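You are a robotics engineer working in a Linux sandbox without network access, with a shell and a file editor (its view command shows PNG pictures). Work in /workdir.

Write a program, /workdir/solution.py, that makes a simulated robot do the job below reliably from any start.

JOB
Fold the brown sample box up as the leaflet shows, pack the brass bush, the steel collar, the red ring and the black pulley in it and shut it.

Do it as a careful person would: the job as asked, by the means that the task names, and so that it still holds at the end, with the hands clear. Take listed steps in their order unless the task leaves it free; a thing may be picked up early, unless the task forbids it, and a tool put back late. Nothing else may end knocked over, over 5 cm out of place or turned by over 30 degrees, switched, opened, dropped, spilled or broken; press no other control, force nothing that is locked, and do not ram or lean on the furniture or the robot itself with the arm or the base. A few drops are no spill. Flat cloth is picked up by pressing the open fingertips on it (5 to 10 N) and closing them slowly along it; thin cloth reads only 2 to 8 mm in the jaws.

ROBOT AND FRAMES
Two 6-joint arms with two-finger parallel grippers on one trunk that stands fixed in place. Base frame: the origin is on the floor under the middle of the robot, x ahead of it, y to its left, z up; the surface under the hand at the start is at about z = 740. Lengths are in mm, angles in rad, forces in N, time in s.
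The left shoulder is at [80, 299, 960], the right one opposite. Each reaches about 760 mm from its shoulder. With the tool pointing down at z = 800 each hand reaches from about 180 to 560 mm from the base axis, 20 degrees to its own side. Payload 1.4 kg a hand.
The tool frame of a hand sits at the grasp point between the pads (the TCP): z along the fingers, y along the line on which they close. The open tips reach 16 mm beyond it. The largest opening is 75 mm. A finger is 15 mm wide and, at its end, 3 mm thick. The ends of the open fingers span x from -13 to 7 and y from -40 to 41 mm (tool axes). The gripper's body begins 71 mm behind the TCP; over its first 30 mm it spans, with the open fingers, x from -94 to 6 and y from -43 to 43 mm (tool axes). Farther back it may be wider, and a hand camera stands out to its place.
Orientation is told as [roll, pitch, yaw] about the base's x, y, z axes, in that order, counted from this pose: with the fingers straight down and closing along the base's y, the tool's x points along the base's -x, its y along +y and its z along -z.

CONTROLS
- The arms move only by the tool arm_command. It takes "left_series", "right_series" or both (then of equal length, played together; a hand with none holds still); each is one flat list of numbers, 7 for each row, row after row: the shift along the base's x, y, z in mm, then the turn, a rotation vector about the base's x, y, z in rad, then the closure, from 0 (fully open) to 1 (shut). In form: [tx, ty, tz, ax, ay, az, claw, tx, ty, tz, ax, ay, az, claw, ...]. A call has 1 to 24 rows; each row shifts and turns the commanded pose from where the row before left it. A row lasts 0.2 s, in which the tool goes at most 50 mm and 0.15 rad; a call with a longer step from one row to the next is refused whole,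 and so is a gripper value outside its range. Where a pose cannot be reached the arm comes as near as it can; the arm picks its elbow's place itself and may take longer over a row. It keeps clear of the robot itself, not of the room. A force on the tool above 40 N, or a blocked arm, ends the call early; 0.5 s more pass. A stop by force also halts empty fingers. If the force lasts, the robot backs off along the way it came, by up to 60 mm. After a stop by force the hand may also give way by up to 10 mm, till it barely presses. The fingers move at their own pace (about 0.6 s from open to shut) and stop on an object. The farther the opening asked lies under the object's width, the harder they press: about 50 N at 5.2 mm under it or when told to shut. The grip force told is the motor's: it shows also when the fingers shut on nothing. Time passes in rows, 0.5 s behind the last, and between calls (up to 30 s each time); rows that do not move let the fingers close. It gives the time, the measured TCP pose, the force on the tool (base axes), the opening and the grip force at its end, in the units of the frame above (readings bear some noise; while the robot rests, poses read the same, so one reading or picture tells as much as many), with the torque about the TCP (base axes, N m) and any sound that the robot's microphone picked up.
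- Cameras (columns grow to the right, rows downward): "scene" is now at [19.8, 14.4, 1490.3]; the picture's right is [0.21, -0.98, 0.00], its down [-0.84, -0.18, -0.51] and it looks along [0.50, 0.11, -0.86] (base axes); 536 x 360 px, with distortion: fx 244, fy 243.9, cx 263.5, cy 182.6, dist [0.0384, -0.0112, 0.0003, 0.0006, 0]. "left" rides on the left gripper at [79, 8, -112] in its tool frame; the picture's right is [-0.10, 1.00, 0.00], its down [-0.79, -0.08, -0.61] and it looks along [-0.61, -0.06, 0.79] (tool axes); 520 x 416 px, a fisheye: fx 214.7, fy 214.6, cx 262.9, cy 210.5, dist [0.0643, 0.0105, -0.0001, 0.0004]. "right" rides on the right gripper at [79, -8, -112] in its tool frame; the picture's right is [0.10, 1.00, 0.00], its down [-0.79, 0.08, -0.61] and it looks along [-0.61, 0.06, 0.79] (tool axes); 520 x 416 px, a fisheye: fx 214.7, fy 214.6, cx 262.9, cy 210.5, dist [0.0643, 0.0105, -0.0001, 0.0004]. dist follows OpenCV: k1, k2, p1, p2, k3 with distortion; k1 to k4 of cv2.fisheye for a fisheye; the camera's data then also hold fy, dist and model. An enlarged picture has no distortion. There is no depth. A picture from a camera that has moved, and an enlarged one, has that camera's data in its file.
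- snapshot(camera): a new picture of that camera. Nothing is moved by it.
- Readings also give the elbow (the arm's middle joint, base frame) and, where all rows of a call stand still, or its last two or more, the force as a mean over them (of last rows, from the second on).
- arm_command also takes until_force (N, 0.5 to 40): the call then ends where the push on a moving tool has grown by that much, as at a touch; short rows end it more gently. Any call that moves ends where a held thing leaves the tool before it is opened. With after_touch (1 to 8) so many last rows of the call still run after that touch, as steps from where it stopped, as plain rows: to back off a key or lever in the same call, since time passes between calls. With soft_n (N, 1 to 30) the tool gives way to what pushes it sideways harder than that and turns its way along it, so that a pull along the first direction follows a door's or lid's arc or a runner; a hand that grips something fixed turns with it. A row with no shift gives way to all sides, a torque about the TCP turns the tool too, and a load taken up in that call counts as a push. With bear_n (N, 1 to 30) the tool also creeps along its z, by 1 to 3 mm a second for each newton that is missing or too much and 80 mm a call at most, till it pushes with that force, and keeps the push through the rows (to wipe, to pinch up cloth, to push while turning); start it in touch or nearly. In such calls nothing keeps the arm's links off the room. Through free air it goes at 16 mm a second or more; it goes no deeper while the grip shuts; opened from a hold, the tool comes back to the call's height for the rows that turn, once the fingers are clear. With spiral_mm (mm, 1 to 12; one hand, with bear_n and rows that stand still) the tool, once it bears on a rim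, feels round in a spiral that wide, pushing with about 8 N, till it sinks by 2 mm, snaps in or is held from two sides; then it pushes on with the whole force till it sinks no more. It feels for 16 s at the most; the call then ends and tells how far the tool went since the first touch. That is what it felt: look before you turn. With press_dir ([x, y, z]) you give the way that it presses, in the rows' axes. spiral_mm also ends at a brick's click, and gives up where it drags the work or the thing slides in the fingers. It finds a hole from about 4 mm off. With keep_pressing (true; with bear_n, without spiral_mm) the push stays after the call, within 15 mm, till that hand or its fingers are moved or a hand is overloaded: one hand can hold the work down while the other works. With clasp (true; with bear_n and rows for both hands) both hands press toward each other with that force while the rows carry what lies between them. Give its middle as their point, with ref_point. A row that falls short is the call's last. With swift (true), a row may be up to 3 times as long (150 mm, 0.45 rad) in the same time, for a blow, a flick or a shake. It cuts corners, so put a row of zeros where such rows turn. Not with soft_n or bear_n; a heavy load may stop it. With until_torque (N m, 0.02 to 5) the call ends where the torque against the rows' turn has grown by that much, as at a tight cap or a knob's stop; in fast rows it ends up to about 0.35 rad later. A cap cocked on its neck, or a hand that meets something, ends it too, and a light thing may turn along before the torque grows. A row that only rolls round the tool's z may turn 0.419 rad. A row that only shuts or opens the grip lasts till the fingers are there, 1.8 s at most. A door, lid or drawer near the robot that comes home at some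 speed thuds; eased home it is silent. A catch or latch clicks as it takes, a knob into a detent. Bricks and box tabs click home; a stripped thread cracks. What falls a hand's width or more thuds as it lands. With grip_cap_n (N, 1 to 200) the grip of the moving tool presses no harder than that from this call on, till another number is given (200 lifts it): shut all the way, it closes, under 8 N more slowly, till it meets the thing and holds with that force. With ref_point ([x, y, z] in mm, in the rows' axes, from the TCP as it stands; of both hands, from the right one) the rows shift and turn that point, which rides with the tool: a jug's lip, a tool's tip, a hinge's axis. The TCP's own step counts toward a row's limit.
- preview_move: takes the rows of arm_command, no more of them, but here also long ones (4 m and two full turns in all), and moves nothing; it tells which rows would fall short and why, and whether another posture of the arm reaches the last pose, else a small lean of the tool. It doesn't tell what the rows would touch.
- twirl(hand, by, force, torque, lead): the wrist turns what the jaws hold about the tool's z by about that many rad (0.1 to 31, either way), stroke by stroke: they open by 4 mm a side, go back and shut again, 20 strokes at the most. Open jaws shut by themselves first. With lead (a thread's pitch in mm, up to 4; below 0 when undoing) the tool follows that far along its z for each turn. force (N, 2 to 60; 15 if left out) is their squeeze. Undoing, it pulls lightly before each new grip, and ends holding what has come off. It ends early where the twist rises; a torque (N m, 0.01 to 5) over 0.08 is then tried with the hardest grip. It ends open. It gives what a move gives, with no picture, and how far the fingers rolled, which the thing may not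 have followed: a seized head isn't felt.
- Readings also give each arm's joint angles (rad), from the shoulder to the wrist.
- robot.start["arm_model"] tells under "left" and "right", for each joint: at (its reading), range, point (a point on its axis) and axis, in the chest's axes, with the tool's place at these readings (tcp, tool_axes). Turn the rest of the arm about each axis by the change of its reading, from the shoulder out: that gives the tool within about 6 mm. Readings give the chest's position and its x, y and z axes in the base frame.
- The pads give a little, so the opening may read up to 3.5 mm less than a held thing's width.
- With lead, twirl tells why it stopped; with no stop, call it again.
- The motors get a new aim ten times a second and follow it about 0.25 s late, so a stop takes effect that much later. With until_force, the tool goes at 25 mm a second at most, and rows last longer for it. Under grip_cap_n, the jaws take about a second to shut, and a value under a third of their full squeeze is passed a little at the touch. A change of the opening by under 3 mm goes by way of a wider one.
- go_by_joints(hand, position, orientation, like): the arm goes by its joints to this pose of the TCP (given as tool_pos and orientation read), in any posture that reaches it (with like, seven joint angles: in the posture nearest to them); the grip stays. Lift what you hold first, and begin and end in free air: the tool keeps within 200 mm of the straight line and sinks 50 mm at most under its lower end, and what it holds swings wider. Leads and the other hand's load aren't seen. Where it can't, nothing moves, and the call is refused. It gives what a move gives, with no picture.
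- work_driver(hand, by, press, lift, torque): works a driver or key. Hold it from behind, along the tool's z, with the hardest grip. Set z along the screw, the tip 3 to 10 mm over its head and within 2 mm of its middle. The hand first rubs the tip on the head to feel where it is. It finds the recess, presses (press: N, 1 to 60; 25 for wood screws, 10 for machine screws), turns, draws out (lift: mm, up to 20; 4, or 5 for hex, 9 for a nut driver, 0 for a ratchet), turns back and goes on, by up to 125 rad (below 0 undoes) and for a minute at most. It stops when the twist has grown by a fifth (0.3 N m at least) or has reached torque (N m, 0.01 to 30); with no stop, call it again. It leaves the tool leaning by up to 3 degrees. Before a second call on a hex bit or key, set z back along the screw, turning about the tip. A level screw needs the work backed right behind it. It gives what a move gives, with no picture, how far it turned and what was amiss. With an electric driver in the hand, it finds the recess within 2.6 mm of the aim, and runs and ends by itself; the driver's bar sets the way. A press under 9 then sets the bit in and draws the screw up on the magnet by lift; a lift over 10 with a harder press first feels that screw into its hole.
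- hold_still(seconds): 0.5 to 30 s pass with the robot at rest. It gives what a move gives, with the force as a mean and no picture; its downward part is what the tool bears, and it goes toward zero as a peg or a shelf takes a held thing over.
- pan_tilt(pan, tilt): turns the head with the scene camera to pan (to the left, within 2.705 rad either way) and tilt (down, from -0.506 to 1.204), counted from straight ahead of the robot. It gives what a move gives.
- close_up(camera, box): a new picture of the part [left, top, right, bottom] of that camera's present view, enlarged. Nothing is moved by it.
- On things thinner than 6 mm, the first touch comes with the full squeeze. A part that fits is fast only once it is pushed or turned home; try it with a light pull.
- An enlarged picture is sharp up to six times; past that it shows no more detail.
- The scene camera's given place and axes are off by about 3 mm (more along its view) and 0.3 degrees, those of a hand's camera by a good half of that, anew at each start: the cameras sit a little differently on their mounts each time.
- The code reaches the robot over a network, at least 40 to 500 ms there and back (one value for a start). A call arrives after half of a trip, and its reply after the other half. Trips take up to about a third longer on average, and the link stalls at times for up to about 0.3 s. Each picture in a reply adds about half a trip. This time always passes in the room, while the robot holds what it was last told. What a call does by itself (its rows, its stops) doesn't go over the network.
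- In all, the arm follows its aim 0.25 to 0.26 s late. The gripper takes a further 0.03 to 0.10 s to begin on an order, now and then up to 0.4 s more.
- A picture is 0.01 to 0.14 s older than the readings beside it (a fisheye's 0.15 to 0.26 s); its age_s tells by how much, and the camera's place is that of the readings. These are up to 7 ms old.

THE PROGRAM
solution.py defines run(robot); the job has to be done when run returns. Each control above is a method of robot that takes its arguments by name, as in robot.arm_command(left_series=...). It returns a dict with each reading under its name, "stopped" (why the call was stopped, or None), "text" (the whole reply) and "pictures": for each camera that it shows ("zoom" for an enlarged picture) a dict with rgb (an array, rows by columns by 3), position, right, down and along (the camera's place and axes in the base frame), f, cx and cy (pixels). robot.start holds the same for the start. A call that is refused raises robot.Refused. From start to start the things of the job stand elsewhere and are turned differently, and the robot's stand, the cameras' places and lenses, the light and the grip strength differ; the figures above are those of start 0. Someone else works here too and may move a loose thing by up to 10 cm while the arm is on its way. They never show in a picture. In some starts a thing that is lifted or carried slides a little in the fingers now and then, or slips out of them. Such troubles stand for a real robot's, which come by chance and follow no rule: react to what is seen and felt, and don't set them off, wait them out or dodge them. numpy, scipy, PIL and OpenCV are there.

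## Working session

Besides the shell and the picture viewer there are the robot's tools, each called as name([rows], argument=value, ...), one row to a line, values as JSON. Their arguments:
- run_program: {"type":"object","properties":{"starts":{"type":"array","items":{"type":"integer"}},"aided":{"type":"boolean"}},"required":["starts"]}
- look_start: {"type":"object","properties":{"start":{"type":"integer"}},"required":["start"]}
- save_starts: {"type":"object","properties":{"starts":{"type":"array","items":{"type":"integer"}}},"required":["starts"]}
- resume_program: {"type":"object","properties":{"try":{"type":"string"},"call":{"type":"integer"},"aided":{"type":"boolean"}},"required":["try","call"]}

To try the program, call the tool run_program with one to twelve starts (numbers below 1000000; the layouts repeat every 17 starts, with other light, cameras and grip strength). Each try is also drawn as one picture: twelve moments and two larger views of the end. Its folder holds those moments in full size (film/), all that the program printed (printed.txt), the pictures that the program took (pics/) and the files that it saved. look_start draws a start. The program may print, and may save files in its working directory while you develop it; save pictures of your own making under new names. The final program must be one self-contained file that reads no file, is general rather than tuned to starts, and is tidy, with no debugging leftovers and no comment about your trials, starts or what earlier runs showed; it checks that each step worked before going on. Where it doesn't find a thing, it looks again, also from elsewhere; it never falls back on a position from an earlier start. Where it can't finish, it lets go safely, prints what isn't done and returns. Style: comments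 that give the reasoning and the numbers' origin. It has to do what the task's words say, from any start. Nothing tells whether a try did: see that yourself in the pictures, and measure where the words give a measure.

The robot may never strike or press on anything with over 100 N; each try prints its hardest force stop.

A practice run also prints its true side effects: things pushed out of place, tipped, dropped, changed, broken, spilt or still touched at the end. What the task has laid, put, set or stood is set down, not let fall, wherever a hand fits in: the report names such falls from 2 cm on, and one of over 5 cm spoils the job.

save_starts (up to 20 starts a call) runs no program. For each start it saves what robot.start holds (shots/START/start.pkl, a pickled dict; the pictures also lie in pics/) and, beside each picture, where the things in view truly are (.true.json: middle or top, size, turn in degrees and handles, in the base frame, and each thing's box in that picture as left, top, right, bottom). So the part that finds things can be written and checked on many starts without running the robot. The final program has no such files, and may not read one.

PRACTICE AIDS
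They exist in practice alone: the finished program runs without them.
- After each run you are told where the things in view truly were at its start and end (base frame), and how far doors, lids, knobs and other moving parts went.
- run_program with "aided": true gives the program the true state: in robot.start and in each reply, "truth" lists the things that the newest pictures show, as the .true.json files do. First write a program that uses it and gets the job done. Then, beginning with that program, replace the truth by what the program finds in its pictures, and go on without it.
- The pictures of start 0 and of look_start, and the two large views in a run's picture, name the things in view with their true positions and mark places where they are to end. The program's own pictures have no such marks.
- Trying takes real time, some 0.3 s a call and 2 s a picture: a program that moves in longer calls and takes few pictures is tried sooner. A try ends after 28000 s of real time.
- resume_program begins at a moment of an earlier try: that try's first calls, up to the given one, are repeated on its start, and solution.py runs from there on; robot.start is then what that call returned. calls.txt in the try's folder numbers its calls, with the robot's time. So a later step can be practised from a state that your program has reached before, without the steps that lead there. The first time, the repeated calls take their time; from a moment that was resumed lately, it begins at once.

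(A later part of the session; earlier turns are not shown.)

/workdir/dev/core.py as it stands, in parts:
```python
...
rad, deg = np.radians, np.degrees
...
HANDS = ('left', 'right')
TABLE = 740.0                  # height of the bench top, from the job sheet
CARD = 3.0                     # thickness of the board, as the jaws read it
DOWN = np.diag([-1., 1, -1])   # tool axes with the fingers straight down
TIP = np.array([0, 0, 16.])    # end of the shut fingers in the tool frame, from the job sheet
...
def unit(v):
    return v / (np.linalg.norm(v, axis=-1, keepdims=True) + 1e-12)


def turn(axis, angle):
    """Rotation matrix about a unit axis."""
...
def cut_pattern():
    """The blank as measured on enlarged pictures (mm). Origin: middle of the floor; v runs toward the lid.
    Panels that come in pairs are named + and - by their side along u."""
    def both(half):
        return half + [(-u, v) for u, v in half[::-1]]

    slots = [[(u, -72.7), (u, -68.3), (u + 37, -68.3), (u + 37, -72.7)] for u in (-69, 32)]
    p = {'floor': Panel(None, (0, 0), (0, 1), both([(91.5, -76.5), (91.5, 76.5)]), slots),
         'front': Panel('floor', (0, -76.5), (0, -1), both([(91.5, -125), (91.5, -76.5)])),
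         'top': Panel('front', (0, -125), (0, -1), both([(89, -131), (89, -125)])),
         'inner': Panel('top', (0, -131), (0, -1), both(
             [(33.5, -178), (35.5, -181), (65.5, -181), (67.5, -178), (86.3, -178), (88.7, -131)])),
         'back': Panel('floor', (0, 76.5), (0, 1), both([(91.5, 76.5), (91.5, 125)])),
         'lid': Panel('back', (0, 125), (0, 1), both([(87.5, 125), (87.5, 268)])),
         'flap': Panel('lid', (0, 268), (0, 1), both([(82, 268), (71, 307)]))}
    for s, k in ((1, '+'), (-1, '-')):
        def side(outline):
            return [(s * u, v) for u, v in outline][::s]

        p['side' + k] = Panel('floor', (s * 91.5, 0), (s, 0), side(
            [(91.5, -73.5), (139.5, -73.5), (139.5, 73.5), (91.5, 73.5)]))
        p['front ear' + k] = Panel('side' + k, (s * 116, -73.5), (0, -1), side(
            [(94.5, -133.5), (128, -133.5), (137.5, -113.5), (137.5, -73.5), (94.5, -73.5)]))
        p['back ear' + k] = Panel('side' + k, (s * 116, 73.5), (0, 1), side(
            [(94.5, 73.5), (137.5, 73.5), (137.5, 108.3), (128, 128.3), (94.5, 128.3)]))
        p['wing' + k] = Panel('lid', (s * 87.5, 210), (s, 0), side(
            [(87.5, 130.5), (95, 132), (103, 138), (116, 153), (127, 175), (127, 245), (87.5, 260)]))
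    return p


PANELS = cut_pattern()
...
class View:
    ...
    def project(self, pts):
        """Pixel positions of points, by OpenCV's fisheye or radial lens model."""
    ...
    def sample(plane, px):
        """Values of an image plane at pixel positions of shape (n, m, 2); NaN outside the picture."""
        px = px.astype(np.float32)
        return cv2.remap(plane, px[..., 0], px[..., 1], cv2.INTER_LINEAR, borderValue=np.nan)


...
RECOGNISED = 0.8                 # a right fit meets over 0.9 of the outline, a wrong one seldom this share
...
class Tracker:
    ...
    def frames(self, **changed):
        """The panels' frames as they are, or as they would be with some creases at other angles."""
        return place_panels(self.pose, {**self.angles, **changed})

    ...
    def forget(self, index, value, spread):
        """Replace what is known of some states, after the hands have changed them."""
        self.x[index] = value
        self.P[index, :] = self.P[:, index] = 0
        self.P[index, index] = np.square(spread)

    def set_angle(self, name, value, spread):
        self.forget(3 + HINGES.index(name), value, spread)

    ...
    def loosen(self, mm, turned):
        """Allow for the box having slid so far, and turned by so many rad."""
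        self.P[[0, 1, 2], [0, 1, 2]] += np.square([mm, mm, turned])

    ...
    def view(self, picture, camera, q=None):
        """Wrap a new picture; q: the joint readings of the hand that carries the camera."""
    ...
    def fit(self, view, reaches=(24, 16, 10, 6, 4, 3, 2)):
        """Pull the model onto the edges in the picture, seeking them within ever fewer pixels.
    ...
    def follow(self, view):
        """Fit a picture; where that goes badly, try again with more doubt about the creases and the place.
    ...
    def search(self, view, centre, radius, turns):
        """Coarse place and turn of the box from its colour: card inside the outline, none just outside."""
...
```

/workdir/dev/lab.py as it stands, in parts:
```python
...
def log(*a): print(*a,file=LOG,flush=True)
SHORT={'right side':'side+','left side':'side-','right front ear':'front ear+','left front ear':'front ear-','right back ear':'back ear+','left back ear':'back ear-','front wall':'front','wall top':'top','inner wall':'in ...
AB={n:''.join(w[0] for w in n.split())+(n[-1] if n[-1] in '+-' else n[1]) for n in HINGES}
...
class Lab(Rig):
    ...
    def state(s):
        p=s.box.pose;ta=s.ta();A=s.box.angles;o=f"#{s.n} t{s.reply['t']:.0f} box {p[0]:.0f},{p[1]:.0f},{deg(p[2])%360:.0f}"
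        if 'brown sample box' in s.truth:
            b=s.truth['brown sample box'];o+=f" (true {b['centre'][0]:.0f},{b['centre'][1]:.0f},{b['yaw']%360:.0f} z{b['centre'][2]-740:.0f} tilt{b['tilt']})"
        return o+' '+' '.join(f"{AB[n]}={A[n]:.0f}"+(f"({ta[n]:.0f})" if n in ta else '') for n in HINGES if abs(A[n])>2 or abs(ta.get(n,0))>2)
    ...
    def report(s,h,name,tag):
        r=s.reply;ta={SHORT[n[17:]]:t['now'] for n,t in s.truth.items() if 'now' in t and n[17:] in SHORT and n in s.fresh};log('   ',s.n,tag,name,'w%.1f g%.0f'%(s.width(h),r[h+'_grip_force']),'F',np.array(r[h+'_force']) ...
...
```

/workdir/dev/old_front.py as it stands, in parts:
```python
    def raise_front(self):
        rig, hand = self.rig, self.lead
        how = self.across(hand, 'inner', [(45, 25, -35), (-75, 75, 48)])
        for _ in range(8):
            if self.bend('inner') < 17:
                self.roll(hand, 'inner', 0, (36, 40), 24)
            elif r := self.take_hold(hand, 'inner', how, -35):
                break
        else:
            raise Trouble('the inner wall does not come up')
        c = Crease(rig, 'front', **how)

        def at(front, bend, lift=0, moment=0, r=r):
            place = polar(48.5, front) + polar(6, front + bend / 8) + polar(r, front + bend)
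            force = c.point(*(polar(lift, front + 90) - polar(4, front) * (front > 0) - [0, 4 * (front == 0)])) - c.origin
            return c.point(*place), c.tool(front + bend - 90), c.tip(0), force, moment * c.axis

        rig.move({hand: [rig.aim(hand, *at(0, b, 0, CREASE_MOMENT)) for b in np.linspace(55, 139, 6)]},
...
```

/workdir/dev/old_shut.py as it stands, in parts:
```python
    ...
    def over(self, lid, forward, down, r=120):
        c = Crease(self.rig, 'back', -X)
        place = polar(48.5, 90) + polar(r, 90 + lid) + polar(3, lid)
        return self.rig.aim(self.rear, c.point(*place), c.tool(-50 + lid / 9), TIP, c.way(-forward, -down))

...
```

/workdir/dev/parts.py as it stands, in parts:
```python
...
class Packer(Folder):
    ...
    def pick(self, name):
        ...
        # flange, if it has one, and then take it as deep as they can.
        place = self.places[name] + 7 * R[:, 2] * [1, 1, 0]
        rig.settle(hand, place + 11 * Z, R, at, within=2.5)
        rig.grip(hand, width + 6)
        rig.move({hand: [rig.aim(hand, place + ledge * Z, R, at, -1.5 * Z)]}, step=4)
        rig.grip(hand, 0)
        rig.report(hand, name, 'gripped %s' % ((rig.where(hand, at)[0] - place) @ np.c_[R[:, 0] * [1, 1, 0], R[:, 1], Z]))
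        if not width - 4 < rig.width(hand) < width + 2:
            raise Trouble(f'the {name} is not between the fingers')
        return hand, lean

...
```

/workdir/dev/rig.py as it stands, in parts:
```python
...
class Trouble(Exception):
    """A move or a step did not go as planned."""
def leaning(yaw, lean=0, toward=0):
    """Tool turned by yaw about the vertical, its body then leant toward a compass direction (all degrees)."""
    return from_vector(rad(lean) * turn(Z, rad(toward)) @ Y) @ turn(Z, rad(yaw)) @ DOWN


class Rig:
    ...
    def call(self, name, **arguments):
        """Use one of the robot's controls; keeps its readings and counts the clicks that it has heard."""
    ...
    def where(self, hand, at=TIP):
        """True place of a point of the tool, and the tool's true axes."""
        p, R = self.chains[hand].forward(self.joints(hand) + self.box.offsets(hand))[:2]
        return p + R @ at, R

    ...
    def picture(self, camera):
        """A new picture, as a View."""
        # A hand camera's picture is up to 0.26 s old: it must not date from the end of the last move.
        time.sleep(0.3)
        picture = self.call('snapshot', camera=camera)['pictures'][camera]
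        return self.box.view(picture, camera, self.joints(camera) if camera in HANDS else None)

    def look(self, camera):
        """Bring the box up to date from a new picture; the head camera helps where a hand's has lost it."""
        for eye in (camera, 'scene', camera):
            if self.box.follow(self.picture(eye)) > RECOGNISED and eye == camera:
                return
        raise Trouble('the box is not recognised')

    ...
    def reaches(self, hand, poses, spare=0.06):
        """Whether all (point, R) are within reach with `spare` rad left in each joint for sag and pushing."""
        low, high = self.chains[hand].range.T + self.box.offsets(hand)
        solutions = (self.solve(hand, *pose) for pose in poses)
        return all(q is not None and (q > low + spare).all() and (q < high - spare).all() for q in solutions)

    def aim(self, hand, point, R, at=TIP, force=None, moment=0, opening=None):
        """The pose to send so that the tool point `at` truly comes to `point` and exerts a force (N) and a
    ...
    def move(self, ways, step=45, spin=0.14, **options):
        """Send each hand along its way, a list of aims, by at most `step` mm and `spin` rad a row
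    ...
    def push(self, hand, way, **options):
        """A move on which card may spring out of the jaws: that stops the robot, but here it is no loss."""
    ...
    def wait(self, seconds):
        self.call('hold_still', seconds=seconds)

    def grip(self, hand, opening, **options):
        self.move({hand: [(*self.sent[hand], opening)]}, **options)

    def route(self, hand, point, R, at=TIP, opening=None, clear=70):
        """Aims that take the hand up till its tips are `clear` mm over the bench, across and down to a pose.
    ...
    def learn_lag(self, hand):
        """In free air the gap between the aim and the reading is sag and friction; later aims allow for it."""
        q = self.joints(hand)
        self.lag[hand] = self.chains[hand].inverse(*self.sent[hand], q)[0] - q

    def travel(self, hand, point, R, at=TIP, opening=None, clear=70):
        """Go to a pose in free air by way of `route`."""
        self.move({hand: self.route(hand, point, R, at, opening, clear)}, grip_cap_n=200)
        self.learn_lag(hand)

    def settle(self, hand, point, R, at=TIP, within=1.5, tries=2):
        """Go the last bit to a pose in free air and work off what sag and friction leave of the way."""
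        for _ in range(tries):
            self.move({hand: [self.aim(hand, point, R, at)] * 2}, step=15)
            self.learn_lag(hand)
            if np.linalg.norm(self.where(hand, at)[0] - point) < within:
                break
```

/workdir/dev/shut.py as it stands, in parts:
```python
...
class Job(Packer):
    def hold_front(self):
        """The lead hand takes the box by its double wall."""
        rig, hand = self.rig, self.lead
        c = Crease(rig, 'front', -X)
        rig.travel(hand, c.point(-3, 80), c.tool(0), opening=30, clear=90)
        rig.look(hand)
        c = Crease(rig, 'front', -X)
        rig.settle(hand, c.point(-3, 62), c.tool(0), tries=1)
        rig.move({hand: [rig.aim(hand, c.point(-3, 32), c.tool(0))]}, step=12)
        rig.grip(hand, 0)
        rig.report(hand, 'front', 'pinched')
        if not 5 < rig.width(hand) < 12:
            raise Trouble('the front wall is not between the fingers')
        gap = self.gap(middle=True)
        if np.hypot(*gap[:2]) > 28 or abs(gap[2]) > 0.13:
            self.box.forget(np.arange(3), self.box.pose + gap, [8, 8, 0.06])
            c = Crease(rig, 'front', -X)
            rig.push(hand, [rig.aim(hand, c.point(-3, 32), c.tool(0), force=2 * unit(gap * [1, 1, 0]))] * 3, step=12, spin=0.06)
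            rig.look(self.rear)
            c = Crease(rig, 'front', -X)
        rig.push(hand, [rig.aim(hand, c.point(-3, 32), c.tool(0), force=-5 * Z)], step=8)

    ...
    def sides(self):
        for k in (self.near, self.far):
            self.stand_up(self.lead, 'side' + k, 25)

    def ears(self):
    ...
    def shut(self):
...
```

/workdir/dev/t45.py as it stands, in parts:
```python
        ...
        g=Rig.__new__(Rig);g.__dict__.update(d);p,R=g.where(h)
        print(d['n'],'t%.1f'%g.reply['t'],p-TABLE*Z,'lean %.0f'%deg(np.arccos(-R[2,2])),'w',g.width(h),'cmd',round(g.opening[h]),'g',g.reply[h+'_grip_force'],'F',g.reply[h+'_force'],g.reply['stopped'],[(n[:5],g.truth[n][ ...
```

```bash
cd /workdir/dev; cat > steps.py <<'E'
from rig import *

# ---------------------------------------------------------------- folding

# Folded card springs back to 0.56 of the angle at which it was held for some seconds. The board's thickness stops
# a fold at about 143 degrees, so a wall is bent nearly that far and then stays at 77.
KEPT, MOST = 0.56, 77.0
CREASE_MOMENT = 250.0   # N mm that a long crease resists with
WALL, STRIP, LID = (PANELS[name].width for name in ('front', 'top', 'lid'))


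def polar(r, degrees):
    return r * np.array([np.cos(rad(degrees)), np.sin(rad(degrees))])


class Crease:
    """The upright plane across a crease whose parent lies on the bench, and a gripper that closes within it.

    Points are (outward, up) from the crease. The gripper's tilt is in degrees, body inward positive. The hand
    camera is on the side `camera` along the crease, and the body may be pitched that way to gain reach.
    """

    def __init__(self, rig, name, camera, along=0, pitch=0):
        panel, (R, t) = PANELS[name], rig.box.frames()['floor']
        self.out, self.axis = R @ panel.out, R @ panel.axis
        x = self.axis * np.sign(self.axis @ camera)
        self.origin = R @ panel.at + t + along * x
        self.upright = turn(np.cross(Z, x), rad(pitch)) @ np.c_[x, np.cross(-Z, x), -Z]
        self.outer = np.sign(self.upright[:, 1] @ self.out)
        self.corner = 6 * min(1, pitch / 5)

    def point(self, outward, up):
        return self.origin + self.way(outward, up)

    def way(self, outward, up):
        return outward * self.out + up * Z

    def coordinates(self, point):
        return (point - self.origin) @ np.c_[self.out, Z]

    def tool(self, tilt):
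        return turn(self.axis, rad(tilt)) @ self.upright

    def tip(self, outward):
        """The lowest corner of a fingertip that is so far outward of the gripper's middle."""
        return TIP + [self.corner, self.outer * outward, 0]


class Folder:
    """Folds the blank into an open box.

    The `lead` hand is the one on the side of the front wall, the `rear` hand that on the side of the lid. Of two
    panels that come as a pair, the `near` one lies toward the robot.
    """

    def __init__(self, rig):
        self.rig, self.box = rig, rig.box
        self.held_down, self.slid_off = False, None

    # ------------------------------------------------------------ finding and moving the box

    def find_box(self):
        """Find the flat blank and the bench's edges. If a hand hides the blank or it is out of the picture,
        look again with the hands drawn back and the head turned."""
        rig, box = self.rig, self.box
        unknown = box.x, box.P
        for pan in (None, 0, 0.5, -0.5):
            if pan is not None:
                self.draw_back()
                rig.call('pan_tilt', pan=pan, tilt=1.0)
            box.x, box.P = (state.copy() for state in unknown)
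            views = [rig.picture('scene')]
            box.search(views[0], (410, 0), 240, rad(np.arange(0, 360, 8)))
            share, count = box.fit(views[0], (6, 4, 3, 2))
            rig.say('found %.2f %d' % (share, count))
            if share > RECOGNISED and count > 30:
                break
        else:
            raise Trouble('the flat box is not found')
        for hand in HANDS:
            views.append(rig.picture(hand))
            box.fit(views[-1])
        lid_right = np.cos(box.pose[2]) < 0
        self.lead, self.rear = HANDS if lid_right else HANDS[::-1]
        self.far, self.near = '-+' if lid_right else '+-'
        # The bench is green: its near edge is sought within 400 mm of the middle, its ends beyond x = 320.
        grid = np.mgrid[150:500:2, -800:801:8, :1].transpose(1, 2, 3, 0)[:, :, 0] + TABLE * Z
        bench = np.array([np.nan_to_num(view.sample(view.tint, view.project(grid))) < -0.18 for view in views])
        self.edge = grid[np.argmax(bench[0][:, 50:151].mean(1) > 0.25), 0, 0]
        self.ends = grid[0, bench.any(0)[85:].mean(0) > 0.5, 1][[0, -1]]
        # The box is worked on at a station, square to the robot. At x = 388 the near creases are just clear of
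        # the trunk and the far ones in reach; 132 mm to the side, each hand has its half of the blank before it.
        self.middle = np.array([max(self.edge + 88, 388.), 0, np.pi if lid_right else 0])
        self.station = self.middle + 132 * self.own(self.lead)

    @staticmethod
    def own(hand):
        """The direction toward a hand's own side."""
        return Y if hand == 'left' else -Y

    def on_box(self, u, v, z, pose=None):
        """A point given from the middle of the box's floor and from the bench's top."""
        pose = self.box.pose if pose is None else pose
        return np.array([*pose[:2], TABLE]) + turn(Z, pose[2]) @ [u, v, z]

    def gap(self, goal):
        """Shift and turn from the box's place to another."""
        gap = goal - self.box.pose
        return np.r_[gap[:2], (gap[2] + np.pi) % (2 * np.pi) - np.pi]

    def believe(self, **angles):
        """Tell the tracker the (angle, spread) at which a move should have left some creases."""
        for name, (angle, spread) in angles.items():
            self.box.set_angle(name, angle, spread)
        self.box.loosen(5, 0.03)

    def park(self, *hands):
        """Take hands out of the other's way, and higher than the half-raised lid."""
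        self.rig.move({h: self.rig.route(h, 290 * X + 320 * self.own(h) + 900 * Z, DOWN, clear=130) for h in hands})

    def draw_back(self, x=340, y=300, lean=40):
        """Lean both hands back: they then hide little from the head, and their cameras look over the bench."""
        self.rig.move({h: self.rig.route(h, x * X + y * self.own(h) + 920 * Z, leaning(0, lean, 180),
                                         opening=75, clear=175) for h in HANDS}, grip_cap_n=200)

    def drag(self):
        """Slide the box to the station under both hands' shut fingertips, which press on it with 6 N each.
        They grip card twice as well as the bench does; its friction takes a pull of about 3 N from each."""
        rig, box = self.rig, self.box
        u = np.clip((390 - box.pose[0]) / np.cos(box.pose[2]), -55, 55) * (box.angles['side' + self.near] < 15)
        # The hand cameras point at the robot and would meet its body from fingertips nearer than x = 295.
        spots = {h: next(((u, v) for v in row if self.on_box(u, v, 0)[0] > 295), (u, row[-1])) for h, row in (
            (self.lead, (-140, -105) if box.angles['front'] < 15 else (25,)), (self.rear, (230, 200, 170)))}
        # Inside the box the gripper has to stand nearly upright to clear the walls.
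        tools = {h: leaning(0, 10 if spots[h][1] == 25 else 25, 90 * self.own(h)[1]) for h in HANDS}

        def aims(z, pose=None, force=None):
            return {h: rig.aim(h, self.on_box(*spots[h], z, pose), tools[h], force=force and force(h)) for h in HANDS}

        def pull(h):
            return 3.3 * unit(self.on_box(*spots[h], 0, self.station) - self.on_box(*spots[h], 0)) - 6 * Z

        for _ in range(3):
            before = box.pose.copy()
            rig.move({h: rig.route(h, self.on_box(*spots[h], 30), tools[h], opening=0) for h in HANDS})
            for h in (self.lead, self.rear):
                rig.learn_lag(h)
                rig.look(h)
            if np.hypot(*(box.pose - before)[:2]) < 20:
                break
        rig.move({h: [a] for h, a in aims(12).items()}, step=12)
        rig.move({h: [a] for h, a in aims(CARD, force=lambda h: -6 * Z).items()}, step=4)
        for _ in range(3):
            start, gap = box.pose.copy(), self.gap(self.station)
            if np.hypot(*gap[:2]) < 7 and abs(gap[2]) < 0.03:
                break
            before = np.array([rig.where(h)[0] for h in HANDS])
            way = [aims(CARD, start + gap * k, pull) for k in np.linspace(0, 1, 5)]
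            rig.move({h: [a[h] for a in way] for h in HANDS}, step=15)
            # The box has gone with the fingertips, unless one has slid on the card: a look tells.
            after = np.array([rig.where(h)[0] for h in HANDS])
            old, new = before[0] - before[1], after[0] - after[1]
            spin = np.arctan2(np.cross(old, new)[2], old @ new)
            centre = after.mean(0) + turn(Z, spin) @ (self.on_box(0, 0, 0) - before.mean(0))
            box.forget(np.arange(3), [*centre[:2], start[2] + spin], [6, 6, 0.03])
            rig.look(self.lead)
            spots = {h: ((rig.where(h)[0] - self.on_box(0, 0, 0)) @ turn(Z, box.pose[2]))[:2] for h in HANDS}
        rig.move({h: [aims(CARD, force=lambda h: -3 * Z)[h], aims(50)[h]] for h in HANDS}, step=15)
        box.loosen(15, 0.03)

    def hold_down(self):
        """The rear hand presses on the lid: 16 N give more friction than the lead hand's folds push with."""
        rig, hand = self.rig, self.rear
        if self.held_down:
            return
        R = leaning(0, 25, 90 * self.own(hand)[1])
        rig.travel(hand, self.on_box(0, 240, 30), R, opening=0)
        rig.look(hand)
        spot = self.on_box(0, 240, CARD)
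        rig.move({hand: [rig.aim(hand, spot + 9 * Z, R)]}, step=12)
        rig.move({hand: [rig.aim(hand, spot, R, force=-4 * Z)]}, step=4)
        rig.move({hand: [rig.aim(hand, spot, R, force=-16 * Z)]}, step=12)
        self.held_down = True

    def let_go(self, hand):
        """Ease a pressing hand off before it rises, so that it does not flick the box away."""
        rig, (point, R) = self.rig, self.rig.where(hand)
        self.held_down = False
        rig.move({hand: [rig.aim(hand, point, R, force=-3 * Z), rig.aim(hand, point + 40 * Z, R)]}, step=20)

    # ------------------------------------------------------------ raising a panel that lies flat

    def across(self, hand, name, poses, along=0):
        """The way of standing over a crease that reaches all (outward, up, tilt) with the least pitch."""
        lengthwise = name[-1] in '+-'
        # At the front the fingers' broad backs have to clear the ears, which takes some pitch.
        pitches = (0, 10, 20, 30, 38)[2 * (name == 'inner'):]
        # The box wanders by a centimetre or so under the hand, and may be brought back to the station.
        for shifts, spare in (([-12 * X, 12 * X, self.gap(self.station) * [1, 1, 0]], 0.06), ([-4 * X, 4 * X], 0.06),
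                              ([0 * X], 0.04), ([0 * X], 0.01)):
            for pitch in pitches:
                how = dict(camera=self.own(hand) if lengthwise else -X, along=along, pitch=pitch)
                c = Crease(self.rig, name, **how)
                if self.rig.reaches(hand, ((c.point(r, z) + shift, c.tool(tilt))
                                           for r, z, tilt in poses for shift in shifts), spare):
                    return how
        raise Trouble(f'the {hand} hand does not reach the {name}')

    def bend(self, name):
        """A panel's angle; that of the inner wall counts from the front wall, across the top strip."""
        angles = self.box.angles
        return angles[name] + (angles['top'] if name == 'inner' else 0)

    @staticmethod
    def span(name):
        """From the crease to the free edge; the inner wall is taken between its tabs."""
        return 47 if name == 'inner' else PANELS[name].width

    def expect(self, name, angle, spread=10):
        """Like `believe`, for an angle as `bend` counts it."""
        if name == 'inner':
            # Of the two creases beside the narrow top strip, the inner one takes nearly all of such a fold.
            self.box.set_angle('top', angle / 8, 3)
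            angle *= 7 / 8
        self.believe(**{name: (angle, spread)})

    def roll(self, hand, name, along=0, tilts=(16, 48), goal=44):
        """No finger gets under card that lies flat. So one fingertip holds the parent panel down, the other pad
        squeezes the panel's edge, and the hand rocks over the first tip. Each stroke starts from what the last
        one left, till the panel stays at `goal`. The tilts are those for a flat and for a lifted panel."""
        rig, rest, width = self.rig, max(0, self.bend(name)), self.span(name)
        # Seen from above, a few degrees look like a dozen; a pad that has slid off the edge tells better.
        flat = rest < (16 if self.slid_off == name else 4)
        if flat:
            # The pad has only the card's 3 mm to bite on: that takes a hard squeeze and a short stroke, with the
            # inner tip as far from the crease as the 75 mm jaws allow. It presses enough not to slide.
            inside, strokes, tilt, press, squeeze = min(66 - width, 22), 1, tilts[0], 23, 15 - 2 * (name == 'inner')
        else:
            inside, strokes, tilt, press, squeeze = 5 + 6 * (name == 'inner'), 3, tilts[1], 13, 12
        opening = inside + width + 9
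        # Before its first look from there, a stretched arm may hang 2 cm lower than is thought.
        hover = max(polar(width, rest)[1] + 22, 32)
        how = self.across(hand, name, [(20, max(hover, 60), -3), (20, 0, -3), (-5, 10, tilt)], along)
        c = Crease(rig, name, **how)
        rig.travel(hand, c.point(-inside, hover), c.tool(-3), c.tip(-opening / 2), opening)
        rig.look(hand)
        if abs(self.bend(name) - rest) > 6 or flat and self.bend(name) > 6 and self.slid_off != name:
            return
        c, self.slid_off = Crease(rig, name, **how), None
        # Pitched and tilted too far, the hand would stand on its camera.
        tilt = min(tilt, 66 - 0.8 * how['pitch'])

        def on_tip(a, w, press=0, moment=0, up=CARD / 2, opening=None):
            """Aim with the inner tip on its spot, at a tilt and with the jaws w mm apart."""
            return rig.aim(hand, c.point(-inside, up), c.tool(a), c.tip(-w / 2), -press * Z, moment * c.axis, opening)

        def squeezed(a):
            """Opening and fold at a tilt, with the edge sticking to the pad."""
            meets = np.arcsin(min(1, (inside * np.sin(rad(a)) + polar(width, rest)[1] + CARD) / width))
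            return inside * np.cos(rad(a)) + width * np.cos(meets), a + deg(meets)

        # At a tilt of -3 degrees the outer tip is a card's thickness lower than the inner one.
        rig.settle(hand, c.point(-inside, 10), c.tool(-3), c.tip(-opening / 2))
        rig.move({hand: [on_tip(-3, opening, 4, -100)]}, step=3)
        for _ in range(strokes):
            span = squeezed(-3)[0]
            rig.move({hand: [on_tip(-3, opening, 8, -100)]}, step=20)
            # A moment brings the outer tip down on the bench too; it is eased till that tip slides to the edge.
            for moment in (-650, -300, 0, 250) if flat else (-100,):
                rig.move({hand: [on_tip(-3, span, min(press, 20), moment)]}, step=20)
                rig.grip(hand, span - 8 if flat else 0, grip_cap_n=10)
                rig.report(hand, name, 'shut')
                if rig.width(hand) < span + 2:
                    break
            if rig.width(hand) < 15:
                # The panel was so high already that it has folded up between the jaws.
                rest = max(rest, goal + 5)
                break
            way = [on_tip(-3, span, press, max(moment, -200) * flat, opening=0)] * (1 + 2 * flat)
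            way += [on_tip(a, squeezed(a)[0], press, CREASE_MOMENT) for a in np.linspace(0, tilt, 5)[1:]]
            try:
                rig.move({hand: way}, step=15, spin=0.05 if flat else 0.1, grip_cap_n=squeeze)
                rig.wait(1.5 if flat else 2)
            except Trouble:
                # The edge has sprung off the pad; the look at the end tells what the stroke has left.
                break
            rig.report(hand, name, 'held')
            if rig.width(hand) < 1.5 and not flat:
                self.slid_off, rest = name, min(rest, 6) if rest < 20 else rest
            else:
                rest = max(rest, KEPT * squeezed(tilt * (0.5 if rig.width(hand) < 15 and flat else 1))[1] - 3)
            rig.move({hand: [on_tip(tilt, rig.width(hand), 8, CREASE_MOMENT / 2),
                             on_tip(0.8 * tilt, opening, 8, opening=opening)]}, step=25)
            if rest > goal or self.slid_off:
                break
        rig.grip(hand, opening)
        rig.move({hand: [on_tip(0.3 * tilt, opening, up=12), on_tip(0, opening, up=60)]}, step=25)
        self.expect(name, rest, 4 if self.slid_off else 10)
        rig.look(hand)

    def take_hold(self, hand, name, how, tilt):
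        """Straddle a raised panel and shut on it, which brings it into line with the fingers.
        Returns how far from the crease the fingertips hold it; None if a close look finds it too low."""
        rig, width = self.rig, self.span(name)

        def plan():
            """Along the fingers: the panel's edge, and the tips 19 mm past it or as deep as the bench allows.
            Across them: the two tips, 12 mm inside the panel and 6 mm outside its edge."""
            level, out = polar(width, 90 + tilt - self.bend(name))
            r = max(level - 19, 12, (out + 8) * np.tan(rad(-tilt)))
            return level, r, r * out / level - 12, out + 6

        def pose(r, out):
            c = Crease(rig, name, **how)
            return c.point(*(polar(r, 90 + tilt) + polar(out, tilt))), c.tool(tilt), c.tip(0)

        level, r, inner, outer = plan()
        opening = outer - inner + 4
        rig.travel(hand, *pose(level + 20, outer - opening / 2), opening)
        rig.look(hand)
        level, r, inner, outer = plan()
        if level - r < 9:
            return None
        middle = outer - opening / 2
        rig.settle(hand, *pose(level + 5, middle), tries=1)
        rig.move({hand: [rig.aim(hand, *pose(r, middle))]}, step=8)
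        # The edge rises as the panel comes into line and takes the pad along: shut by steps, and rise with it.
        rise = 0.6 * (width - level)
        rig.push(hand, [rig.aim(hand, *pose(r + rise * k ** 2, middle * (1 - k)), opening=opening * (1 - k) + 4 * k)
                        for k in np.linspace(0, 1, 7)[1:]], step=8)
        rig.report(hand, name, 'caught')
        # Fingers that feel 5 N take that for a hold and squeeze no harder: they have to ease off first.
        if rig.reply[hand + '_grip_force'] > 4.5:
            rig.push(hand, [(*rig.sent[hand], rig.width(hand) + 5)])
        rig.push(hand, [(*rig.sent[hand], 0)])
        rig.report(hand, name, 'pinched')
        if not 1 < rig.width(hand) < 9:
            raise Trouble(f'the {name} is not flat between the fingers')
        return r + rise

    def overfold(self, hand, name, along):
        """Pinch a raised panel and bend it to 139 degrees, just short of its stop, so that it stays upright."""
        rig, most = self.rig, 139
        # The wrist bends only so far away from the robot. Where it runs out, the box is drawn nearer meanwhile.
        for nearer in (0, 15, 30, 45):
            try:
                how = self.across(hand, name, [(25, 60, 0), (nearer - 15, 15, most - 90)], along)
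                break
            except Trouble:
                if nearer == 45 or name[-1] != self.near:
                    raise
        r = self.take_hold(hand, name, how, 0)
        if r is None:
            return
        # Held by a panel, the box goes where the hand goes: back to the station, if it has wandered.
        start, gap = self.box.pose.copy(), self.gap(self.station)
        for share in (1, 0.5, 0):
            self.box.forget(np.arange(3), start + share * gap, [4, 4, 0.02])
            c = Crease(rig, name, **how)
            if rig.reaches(hand, [(c.point(*polar(r, most)) + nearer * c.out, c.tool(most - 90), c.tip(0))], 0.02):
                break

        def at(angle, load, r=r):
            """Under load the hand also bears down with 4 N, or the box would tip up instead of folding."""
            point = c.point(*polar(r, angle)) + nearer * (angle - 90) / (most - 90) * c.out
            return rig.aim(hand, point, c.tool(angle - 90), c.tip(0), -4 * load * Z, CREASE_MOMENT * load * c.axis)

        rig.push(hand, [at(90, 0)], step=6, spin=0.04)
        rig.push(hand, [at(a, 1) for a in np.linspace(90, most, 4)], step=15, spin=0.1)
        rig.wait(3)
        rig.report(hand, name, 'over')
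        rig.move({hand: [at(110, 0.6), at(90, 0.3)]}, step=20)
        rig.grip(hand, 40)
        rig.move({hand: [at(90, 0, 70)]}, step=20)
        self.expect(name, MOST)
        rig.look(hand)

    def fold_ear(self, name):
        """Pinch an ear from above and turn it to 138 degrees about its crease. A push would only lean the side
        wall over."""
        rig, hand, ear, side = self.rig, self.lead, PANELS[name], PANELS[name].parent
        twist = np.sign((self.box.frames()[name][0] @ ear.axis)[2])

        def grasp(angle, lean=90, up=0):
            """Fingertips 18 mm down the ear and 35 mm from its crease; the camera swings by the robot's side.
            The pinch will turn the ear by 10 degrees, so the fingers start that way."""
            R, t = self.box.frames(**{name: angle, side: lean})[name]
            x = unit(R @ ear.out * [1, 1, 0]) * (1 if name[-1] == self.far else -1)
            point = R @ [np.sign(ear.at[0]) * 119.5, ear.at[1] + 35 * ear.out[1], 0] + t + up * Z
            return point, turn(Z, rad(10 * twist * (angle < 10))) @ np.c_[x, np.cross(-Z, x), -Z]

        start, lean = self.box.angles[name], self.box.angles[side]
        rig.travel(hand, *grasp(start, lean, 45), opening=40, clear=80)
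        rig.look(hand)
        start, lean = self.box.angles[name], self.box.angles[side]
        rig.settle(hand, *grasp(start, lean, 26), tries=1)
        rig.move({hand: [rig.aim(hand, *grasp(start, lean))]}, step=10)
        rig.move({hand: [rig.aim(hand, *grasp(max(start, 10)), opening=0)]}, step=4)
        rig.grip(hand, 0)
        rig.report(hand, name, 'pinched')
        if rig.width(hand) < 1:
            raise Trouble(f'the {name} is not between the fingers')
        rig.move({hand: [rig.aim(hand, *grasp(a)) for a in np.linspace(max(start, 10), 138, 10)]}, step=12)
        rig.wait(2.5)
        rig.report(hand, name, 'held')
        rig.move({hand: [rig.aim(hand, *grasp(a)) for a in np.linspace(138, 80, 4)]}, step=15)
        rig.grip(hand, 30)
        rig.move({hand: [rig.aim(hand, *grasp(80, 85, 50))]}, step=15)
        self.box.set_angle(name, MOST, 6)
        self.box.set_angle(side, lean, 4)
        self.box.loosen(4, 0.03)
        rig.look(hand)

    # ------------------------------------------------------------ the double front wall

    def over_front(self):
        """How the lead hand stands to follow the inner wall from the bench to over the ears."""
        return self.across(self.lead, 'inner', [(45, 25, -45), (-60, 75, 35), (-35, 47, 45)])

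    def raise_front(self):
        """Lift the inner wall's edge, pinch it, and carry it up till the front wall stays at about 34 degrees.
        This comes first because a wall that is still straight is stiff enough to lift the front by."""
        rig, hand, how = self.rig, self.lead, self.over_front()
        for _ in range(8):
            if self.bend('inner') < 17:
                self.roll(hand, 'inner', 0, (36, 40), 20)
            elif r := self.take_hold(hand, 'inner', how, -45):
                break
        else:
            raise Trouble('the inner wall does not come up')
        c = Crease(rig, 'front', **how)

        def at(front, top, inner, force=0, heading=0):
            place = polar(WALL, front) + polar(STRIP, front + top) + polar(r, front + top + inner)
            return rig.aim(hand, c.point(*place), c.tool(front + top + inner - 90), c.tip(0),
                           c.way(*polar(force, heading)), -55 * (force > 0) * c.axis)

        # 5 N across the front wall make its crease's moment.
        rig.move({hand: [at(f, 14, 31 - f / 8, 5, f + 90) for f in np.linspace(8, 66, 6)]}, step=15)
        rig.report(hand, 'front', 'up r%.0f' % r)
        rig.wait(2)
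        rig.move({hand: [at(f, 6, 22) for f in (50, 36)]}, step=12)
        rig.grip(hand, 22)
        self.believe(front=(34, 6), top=(4, 3), inner=(16, 6))

    def fold_top(self):
        """Of the two creases beside the narrow top strip, the one that yields first takes all of a fold. So the
        fingers slide down over the strip, which leaves only the outer one free, and bend that."""
        rig, hand, how = self.rig, self.lead, self.over_front()
        c = Crease(rig, 'front', **how)

        def pose(front, heading, r=0):
            """The fingers in line with an inner wall at that heading, their tips r mm from the outer crease."""
            return c.point(*(polar(WALL, front) + polar(r, heading))), c.tool(heading - 90), c.tip(0)

        if np.linalg.norm(rig.where(hand)[0] - c.origin) > 120:
            front = self.box.angles['front']
            rig.travel(hand, *pose(front, front + self.bend('inner'), 70), 22, 110)
        rig.look(hand)
        c, front = Crease(rig, 'front', **how), self.box.angles['front']
        heading = front + self.bend('inner')
        rig.settle(hand, *pose(front, heading, 20), tries=1)
        rig.settle(hand, *pose(front, heading, -2))
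        # A squeeze of 22 N straightens the inner crease, yet lets the tips give where they overlap the outer one.
        rig.grip(hand, 0, grip_cap_n=22)
        rig.report(hand, 'front', 'pinched')
        if not 1 < rig.width(hand) < 9:
            raise Trouble('the inner wall is not between the fingers')
        # The hand leans in while it lays the front wall back, and learns on the way how hard that wall resists.
        resists = 4
        for front, heading in ((32, 80), (30, 97), (26, 112), (18, 114), (12, 114), (12, 114)):
            point, R, at = pose(front, heading)
            force = c.way(*polar(-3, front) + polar(resists, front - 90))
            rig.push(hand, [rig.aim(hand, point, R, at, force, 280 * c.axis)] * 2, step=8, spin=0.1)
            outward, up = c.coordinates(rig.where(hand, at)[0])
            resists += 1 + np.clip(0.15 * (deg(np.arctan2(up, outward)) - front), -2, 1.5)
        rig.wait(3)
        rig.report(hand, 'front', 'top held')
        rig.push(hand, [rig.aim(hand, *pose(26, 95, 4))], step=12)
        rig.grip(hand, 35)
        rig.move({hand: [rig.aim(hand, *pose(26, 95, 85))]}, step=20, grip_cap_n=200)
        self.believe(front=(26, 10), top=(48, 12), inner=(15, 3))
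        rig.look(hand)

    def both_tips(self, c, *way):
        """Lead the fingertips through a series of (inner tip, outer tip, inward force, downward force) at the
        front crease; tells where the two are then."""
        rig, hand, aims = self.rig, self.lead, []
        for inner, outer, inward, down in way:
            line = np.subtract(outer, inner)
            opening, tilt = np.hypot(*line), deg(np.arctan2(line[1], line[0]))
            # Once the jaws are narrow, the inward force acts at the outer tip, which adds a moment.
            aims.append(rig.aim(hand, c.point(*inner), c.tool(tilt), c.tip(-opening / 2), c.way(-inward, -down),
                                inward * line[1] * (opening < 50) * c.axis, opening))
        rig.push(hand, aims, step=6, spin=0.08)
        rig.report(hand, 'front', '%s %s' % (np.round(np.r_[way[-1]]), c.coordinates(rig.where(hand, c.tip(-rig.width(hand) / 2))[0])))
        return [c.coordinates(rig.where(hand, c.tip(s * rig.width(hand) / 2))[0]) for s in (-1, 1)]

    def roll_in(self, how):
        """Roll the inner wall in over the front ears. One fingertip leads it; the other keeps the front upright.
        Returns the front crease as it lies then."""
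        rig, hand, wide = self.rig, self.lead, polar(62, -30)

        def on_wall(front, bend):
            """A point on the inner wall's outer face, 32 mm from its crease."""
            heading = front + bend
            return polar(WALL, front) + polar(STRIP, heading - 15) + polar(32, heading) + polar(CARD / 2, heading - 90)

        c, front = Crease(rig, 'front', **how), self.box.angles['front']
        rig.travel(hand, c.point(*on_wall(front - 12, self.bend('inner'))), c.tool(-30), c.tip(-31), 62, 130)
        rig.look(hand)
        c, front = Crease(rig, 'front', **how), self.box.angles['front']
        self.both_tips(c, *[(on_wall(f, bend), on_wall(f, bend) + wide, *polar(1 + (f - front) / 15, f + bend - 75))
                            for f, bend in np.linspace((front, self.bend('inner') + 4), (74, 96), 5)])
        # The sides lean out, so the ears' corners stand some 6 mm too high. Pressing on them rights the sides.
        self.both_tips(c, ((-29, 52), (-29, 52) + wide, 1.5, 6))
        self.both_tips(c, ((-29, 48), (-29, 48) + wide, 0.5, 12))
        self.both_tips(c, *[((-30, 48), outer, 1 + k, 9 - k) for k, outer in enumerate(((16, 23), (9, 26), (2, 29)))])
        # That has dragged the ears far in, where they prop the wall up. Each time it is eased they spring back,
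        # till it dips 10 mm under the walls' tops. The outer tip pushes just enough to stay at the front crease.
        inward = 4
        for load in (10, 12, 13, 14, 16, 18, 20):
            if load in (12, 14, 18):
                # The wall's spring may have slid the box from under the holding hand.
                self.believe(front=(82, 6), top=(86, 4), inner=(22, 6), **{'side' + k: (88, 3) for k in '+-'},
                             **{'front ear' + k: (95, 10) for k in '+-'})
                self.box.follow(rig.picture(hand))
                c = Crease(rig, 'front', **how)
            for lift in (0, 3, 6):
                inner, outer = self.both_tips(c, ((-28, 57 + lift), (2, 35 + lift), inward, 0.5))
                inward = np.clip(inward + 0.35 * (outer[0] - CARD / 2), 2, 8)
                if inner[1] > 55.5:
                    break
            if self.both_tips(c, ((-30, 46), (2, 28), inward - 1, load))[0][1] < 39:
                break
        else:
            raise Trouble('the inner wall does not go down over the ears')
        arc = [(-5, 49.5) + polar(31, 180 + dip) + polar(CARD / 2, 90 + dip) for dip in (30, 42, 55)]
        self.both_tips(c, *[(tip, (3, min(26, tip[1])), 1.5, 4) for tip in arc])
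        return c

    def seat_tabs(self, c):
        """Squeeze the foot of the double wall shut, then slide the pads down it under a lighter squeeze, harder
        and harder but short of the robot's stop at 40 N. Tells whether the tabs have clicked into their slots."""
        rig, hand, clicks = self.rig, self.lead, self.rig.clicks
        load = 4
        for _ in range(4):
            # The pads drag on the card: the load is raised till the tips are 13 mm over the floor.
            above = self.both_tips(c, ((-24, 12), (4, 12), 0, load))[0][1] - 13
            load += np.clip(0.4 * above, -4, 3)
            if abs(above) < 3.5:
                break
        rig.push(hand, [rig.aim(hand, c.point(-3, 12), c.tool(0), opening=0)], step=5)
        rig.push(hand, [(*rig.sent[hand], 0)])
        place = rig.where(hand)[0]
        for force in (8, 20, 26, 30, 33):
            # Two walls and an ear are 9 mm thick; jaws that stay wider have not got the wall shut.
            if rig.clicks > clicks or rig.width(hand) > 11:
                break
            rig.push(hand, [rig.aim(hand, place, c.tool(0), force=-force * Z)], step=8, grip_cap_n=20)
            rig.wait(1)
            rig.report(hand, 'front', 'drag %d %.1f' % (force, (rig.where(hand)[0] - c.origin)[2]))
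        rig.push(hand, [rig.aim(hand, rig.where(hand)[0], c.tool(0), force=-2 * Z)], step=15)
        rig.push(hand, [rig.aim(hand, c.point(-8, 14), c.tool(0), opening=28)], step=3, grip_cap_n=200)
        return rig.clicks > clicks

    def lock_front(self):
        """Roll the inner wall in, unless it hangs inside already, and lock it with its tabs."""
        rig, hand = self.rig, self.lead
        how = self.across(hand, 'front', [(75, 70, -30), (10, 55, -30), (-3, 5, 0)])
        if self.bend('inner') < 150:
            c = self.roll_in(how)
        else:
            c = Crease(rig, 'front', **how)
            rig.travel(hand, c.point(-10, 75), c.tool(0), opening=45, clear=90)
            rig.look(hand)
            c = Crease(rig, 'front', **how)
            rig.move({hand: [rig.aim(hand, c.point(-12, 20), c.tool(0))]}, step=10)
        if not any(self.seat_tabs(c) for _ in range(4)):
            raise Trouble('the tabs do not click into their slots')
        rig.push(hand, [rig.aim(hand, c.point(-3, 90), c.tool(0))], step=20)
        # The locked wall holds the sides and the ears square.
        self.believe(top=(80, 1), inner=(100, 1),
                     **{name: (89.5, 1) for name in ('front', 'side+', 'side-', 'front ear+', 'front ear-')})
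        rig.look(hand)

    # ------------------------------------------------------------ the back wall

    def over_floor(self, swung):
        """The lead hand's tool over the floor: at 0 it closes along the back crease with its camera to the front,
        at 1 it has swung round a quarter turn and leans out of the lid's way."""
        front, side = deg(self.box.pose[2]) - 90, self.own(self.lead)[1]
        return turn(Y, rad(-12 * swung)) @ leaning(front - 180 + side * 90 * swung, 15 + 25 * swung, front)

    def hold_ears(self):
        """The back ears spring out over the back wall and would wedge it. The lead hand's open fingers draw both
        in, and their tips then stand on the floor, which holds the box down as well."""
        rig, hand = self.rig, self.lead
        rig.travel(hand, self.on_box(0, 108, 70), self.over_floor(0), opening=75, clear=80)
        rig.look(hand)
        R = self.over_floor(0)
        # The tips go down 33 mm behind the back crease, and from there forward, 10 mm over the card.
        rig.settle(hand, self.on_box(0, 110, 50), R, tries=1)
        rig.settle(hand, self.on_box(0, 110, 13 + 33 * np.tan(rad(self.box.angles['back']))), R, tries=1)
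        rig.settle(hand, self.on_box(0, 52, 13), R)
        spot = self.on_box(0, 52, CARD)
        rig.move({hand: [rig.aim(hand, spot, R, force=-4 * Z)]}, step=4)
        rig.move({hand: [rig.aim(hand, spot, R, force=-12 * Z)]}, step=10)

    def lift_lid(self):
        """Lift the lid by its flap, far enough for a finger to get under it once it has sprung back."""
        rig, hand = self.rig, self.rear
        how = self.across(hand, 'flap', [(0, 25, 0), (-60, 140, 25)])
        r = self.take_hold(hand, 'flap', how, 0)
        if r is None:
            raise Trouble('the flap is too low to take hold of')
        c = Crease(rig, 'back', **how)

        def at(back, lid, flap, outward=0, up=0, r=r):
            place = polar(WALL, back) + polar(LID, back + lid) + polar(r, back + lid + flap)
            return rig.aim(hand, c.point(*place), c.tool(back + lid + flap - 90), c.tip(0), c.way(outward, up))

        rig.push(hand, [at(0, 0, 90, 2, -6)], step=8)
        self.hold_ears()
        # A pull of 2 N along the lid keeps its own crease from taking the fold.
        for back, lid, flap in ((3, 3, 85), (12, 8, 78), (22, 10, 74), (33, 10, 72)):
            pull = polar(2, back + lid) + polar(2, back + lid + 90)
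            rig.move({hand: [at(back, lid, flap, *pull)]}, step=12, spin=0.1)
        rig.wait(2)
        rig.move({hand: [at(22, 6, 76), at(14, 3, 80)]}, step=15)
        rig.grip(hand, 40)
        rig.move({hand: [at(14, 3, 80, r=70)]}, step=20)
        self.believe(back=(13, 5), lid=(4, 4), **{'back ear' + k: (112, 6) for k in '+-'})
        rig.look(hand)

    @staticmethod
    def on_lid(c, back, lid, r=128, off=0, force=0):
        """Pose and force for the rear hand's shut fingertips on the lid's outer face, r mm from its crease."""
        place = polar(WALL, back) + polar(r, back + lid) + polar(CARD + off, back + lid - 90)
        # Under a low lid the fingers' sloping back carries its corner, so the tips stay that much below it.
        place += polar((LID - r) * np.tan(rad(max(0, 50 - back - lid))), back + lid - 90)
        return c.point(*place), c.tool(-50), TIP, c.way(*polar(force, back + lid + 80))

    def raise_back(self):
        """Push the back wall upright by the lid, which bends by 6 to 8 degrees under the push. Both then sink
        back together, far enough to pack the box from above."""
        rig, lead, rear = self.rig, self.lead, self.rear
        c, back, lid = Crease(rig, 'back', -X), self.box.angles['back'], self.box.angles['lid']
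        if back + lid < 8:
            raise Trouble('the lid does not stay off the bench')
        corner = polar(WALL, back) + polar(LID, back + lid)
        rig.travel(rear, c.point(*(corner + [30, -10])), c.tool(-50), opening=0, clear=corner[1] + 60)
        rig.move({rear: [rig.aim(rear, *self.on_lid(c, back, lid, off=3))]}, step=12)
        for b in np.linspace(back, 48, 4)[1:]:
            rig.move({rear: [rig.aim(rear, *self.on_lid(c, b, lid + 6, force=2))]}, step=15)
        # From here on the back wall itself keeps the ears in, and the lead hand has to make way for the lid.
        spot = rig.where(lead)[0]
        rig.move({lead: [rig.aim(lead, spot, self.over_floor(0), force=-10 * Z, opening=0)]})
        rig.grip(lead, 0)
        rig.move({lead: [rig.aim(lead, spot, self.over_floor(k), force=-10 * Z) for k in np.linspace(0, 1, 7)]})
        for b in (60, 72, 84):
            rig.move({rear: [rig.aim(rear, *self.on_lid(c, b, lid + 8, force=2))]}, step=15)
        rig.report(rear, 'lid', 'up')
        rig.wait(2)
        rig.move({rear: [rig.aim(rear, *self.on_lid(c, b, lid, off=off))
                         for b, off in ((75, 0), (60, 0), (45, 10), (42, 40))]}, step=25)
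        self.believe(back=(40, 6), lid=(1, 2), **{'back ear' + k: (85, 3) for k in '+-'})
        self.park(rear)
        rig.look('scene')

    def centre_box(self):
        """The lead hand, still on the floor, slides the box to where both hands reach into it, and lets go."""
        rig, hand = self.rig, self.lead
        (point, R), shift = rig.where(hand), self.gap(self.middle) * [1, 1, 0]
        rig.move({hand: [rig.aim(hand, point + k * shift, R, force=2.5 * unit(shift) - 7 * Z)
                         for k in (0, 0.5, 1)]}, step=15)
        self.box.forget(np.arange(2), self.box.pose[:2] + (rig.where(hand)[0] - point)[:2], [5, 5])
        self.box.loosen(0, 0.08)
        self.let_go(hand)
        self.park(hand)
        rig.look('scene')

    def hold_front(self, goal):
        """The lead hand takes the box by its double wall, and slides it to a goal if it is well off that."""
        rig, hand = self.rig, self.lead
        c = Crease(rig, 'front', -X)
        rig.travel(hand, c.point(-3, 80), c.tool(0), opening=30, clear=90)
        rig.look(hand)
        c = Crease(rig, 'front', -X)
        rig.settle(hand, c.point(-3, 62), c.tool(0), tries=1)
        rig.move({hand: [rig.aim(hand, c.point(-3, 32), c.tool(0))]}, step=12)
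        rig.grip(hand, 0)
        rig.report(hand, 'front', 'pinched')
        if not 5 < rig.width(hand) < 12:
            raise Trouble('the front wall is not between the fingers')
        gap = self.gap(goal)
        if np.hypot(*gap[:2]) > 28 or abs(gap[2]) > 0.13:
            self.box.forget(np.arange(3), self.box.pose + gap, [8, 8, 0.06])
            c = Crease(rig, 'front', -X)
            rig.push(hand, [rig.aim(hand, c.point(-3, 32), c.tool(0), force=2 * unit(gap * [1, 1, 0]))] * 3,
                     step=12, spin=0.06)
            rig.look(self.rear)
            c = Crease(rig, 'front', -X)
        rig.push(hand, [rig.aim(hand, c.point(-3, 32), c.tool(0), force=-5 * Z)], step=8)
E
```

```text
(no output)
```

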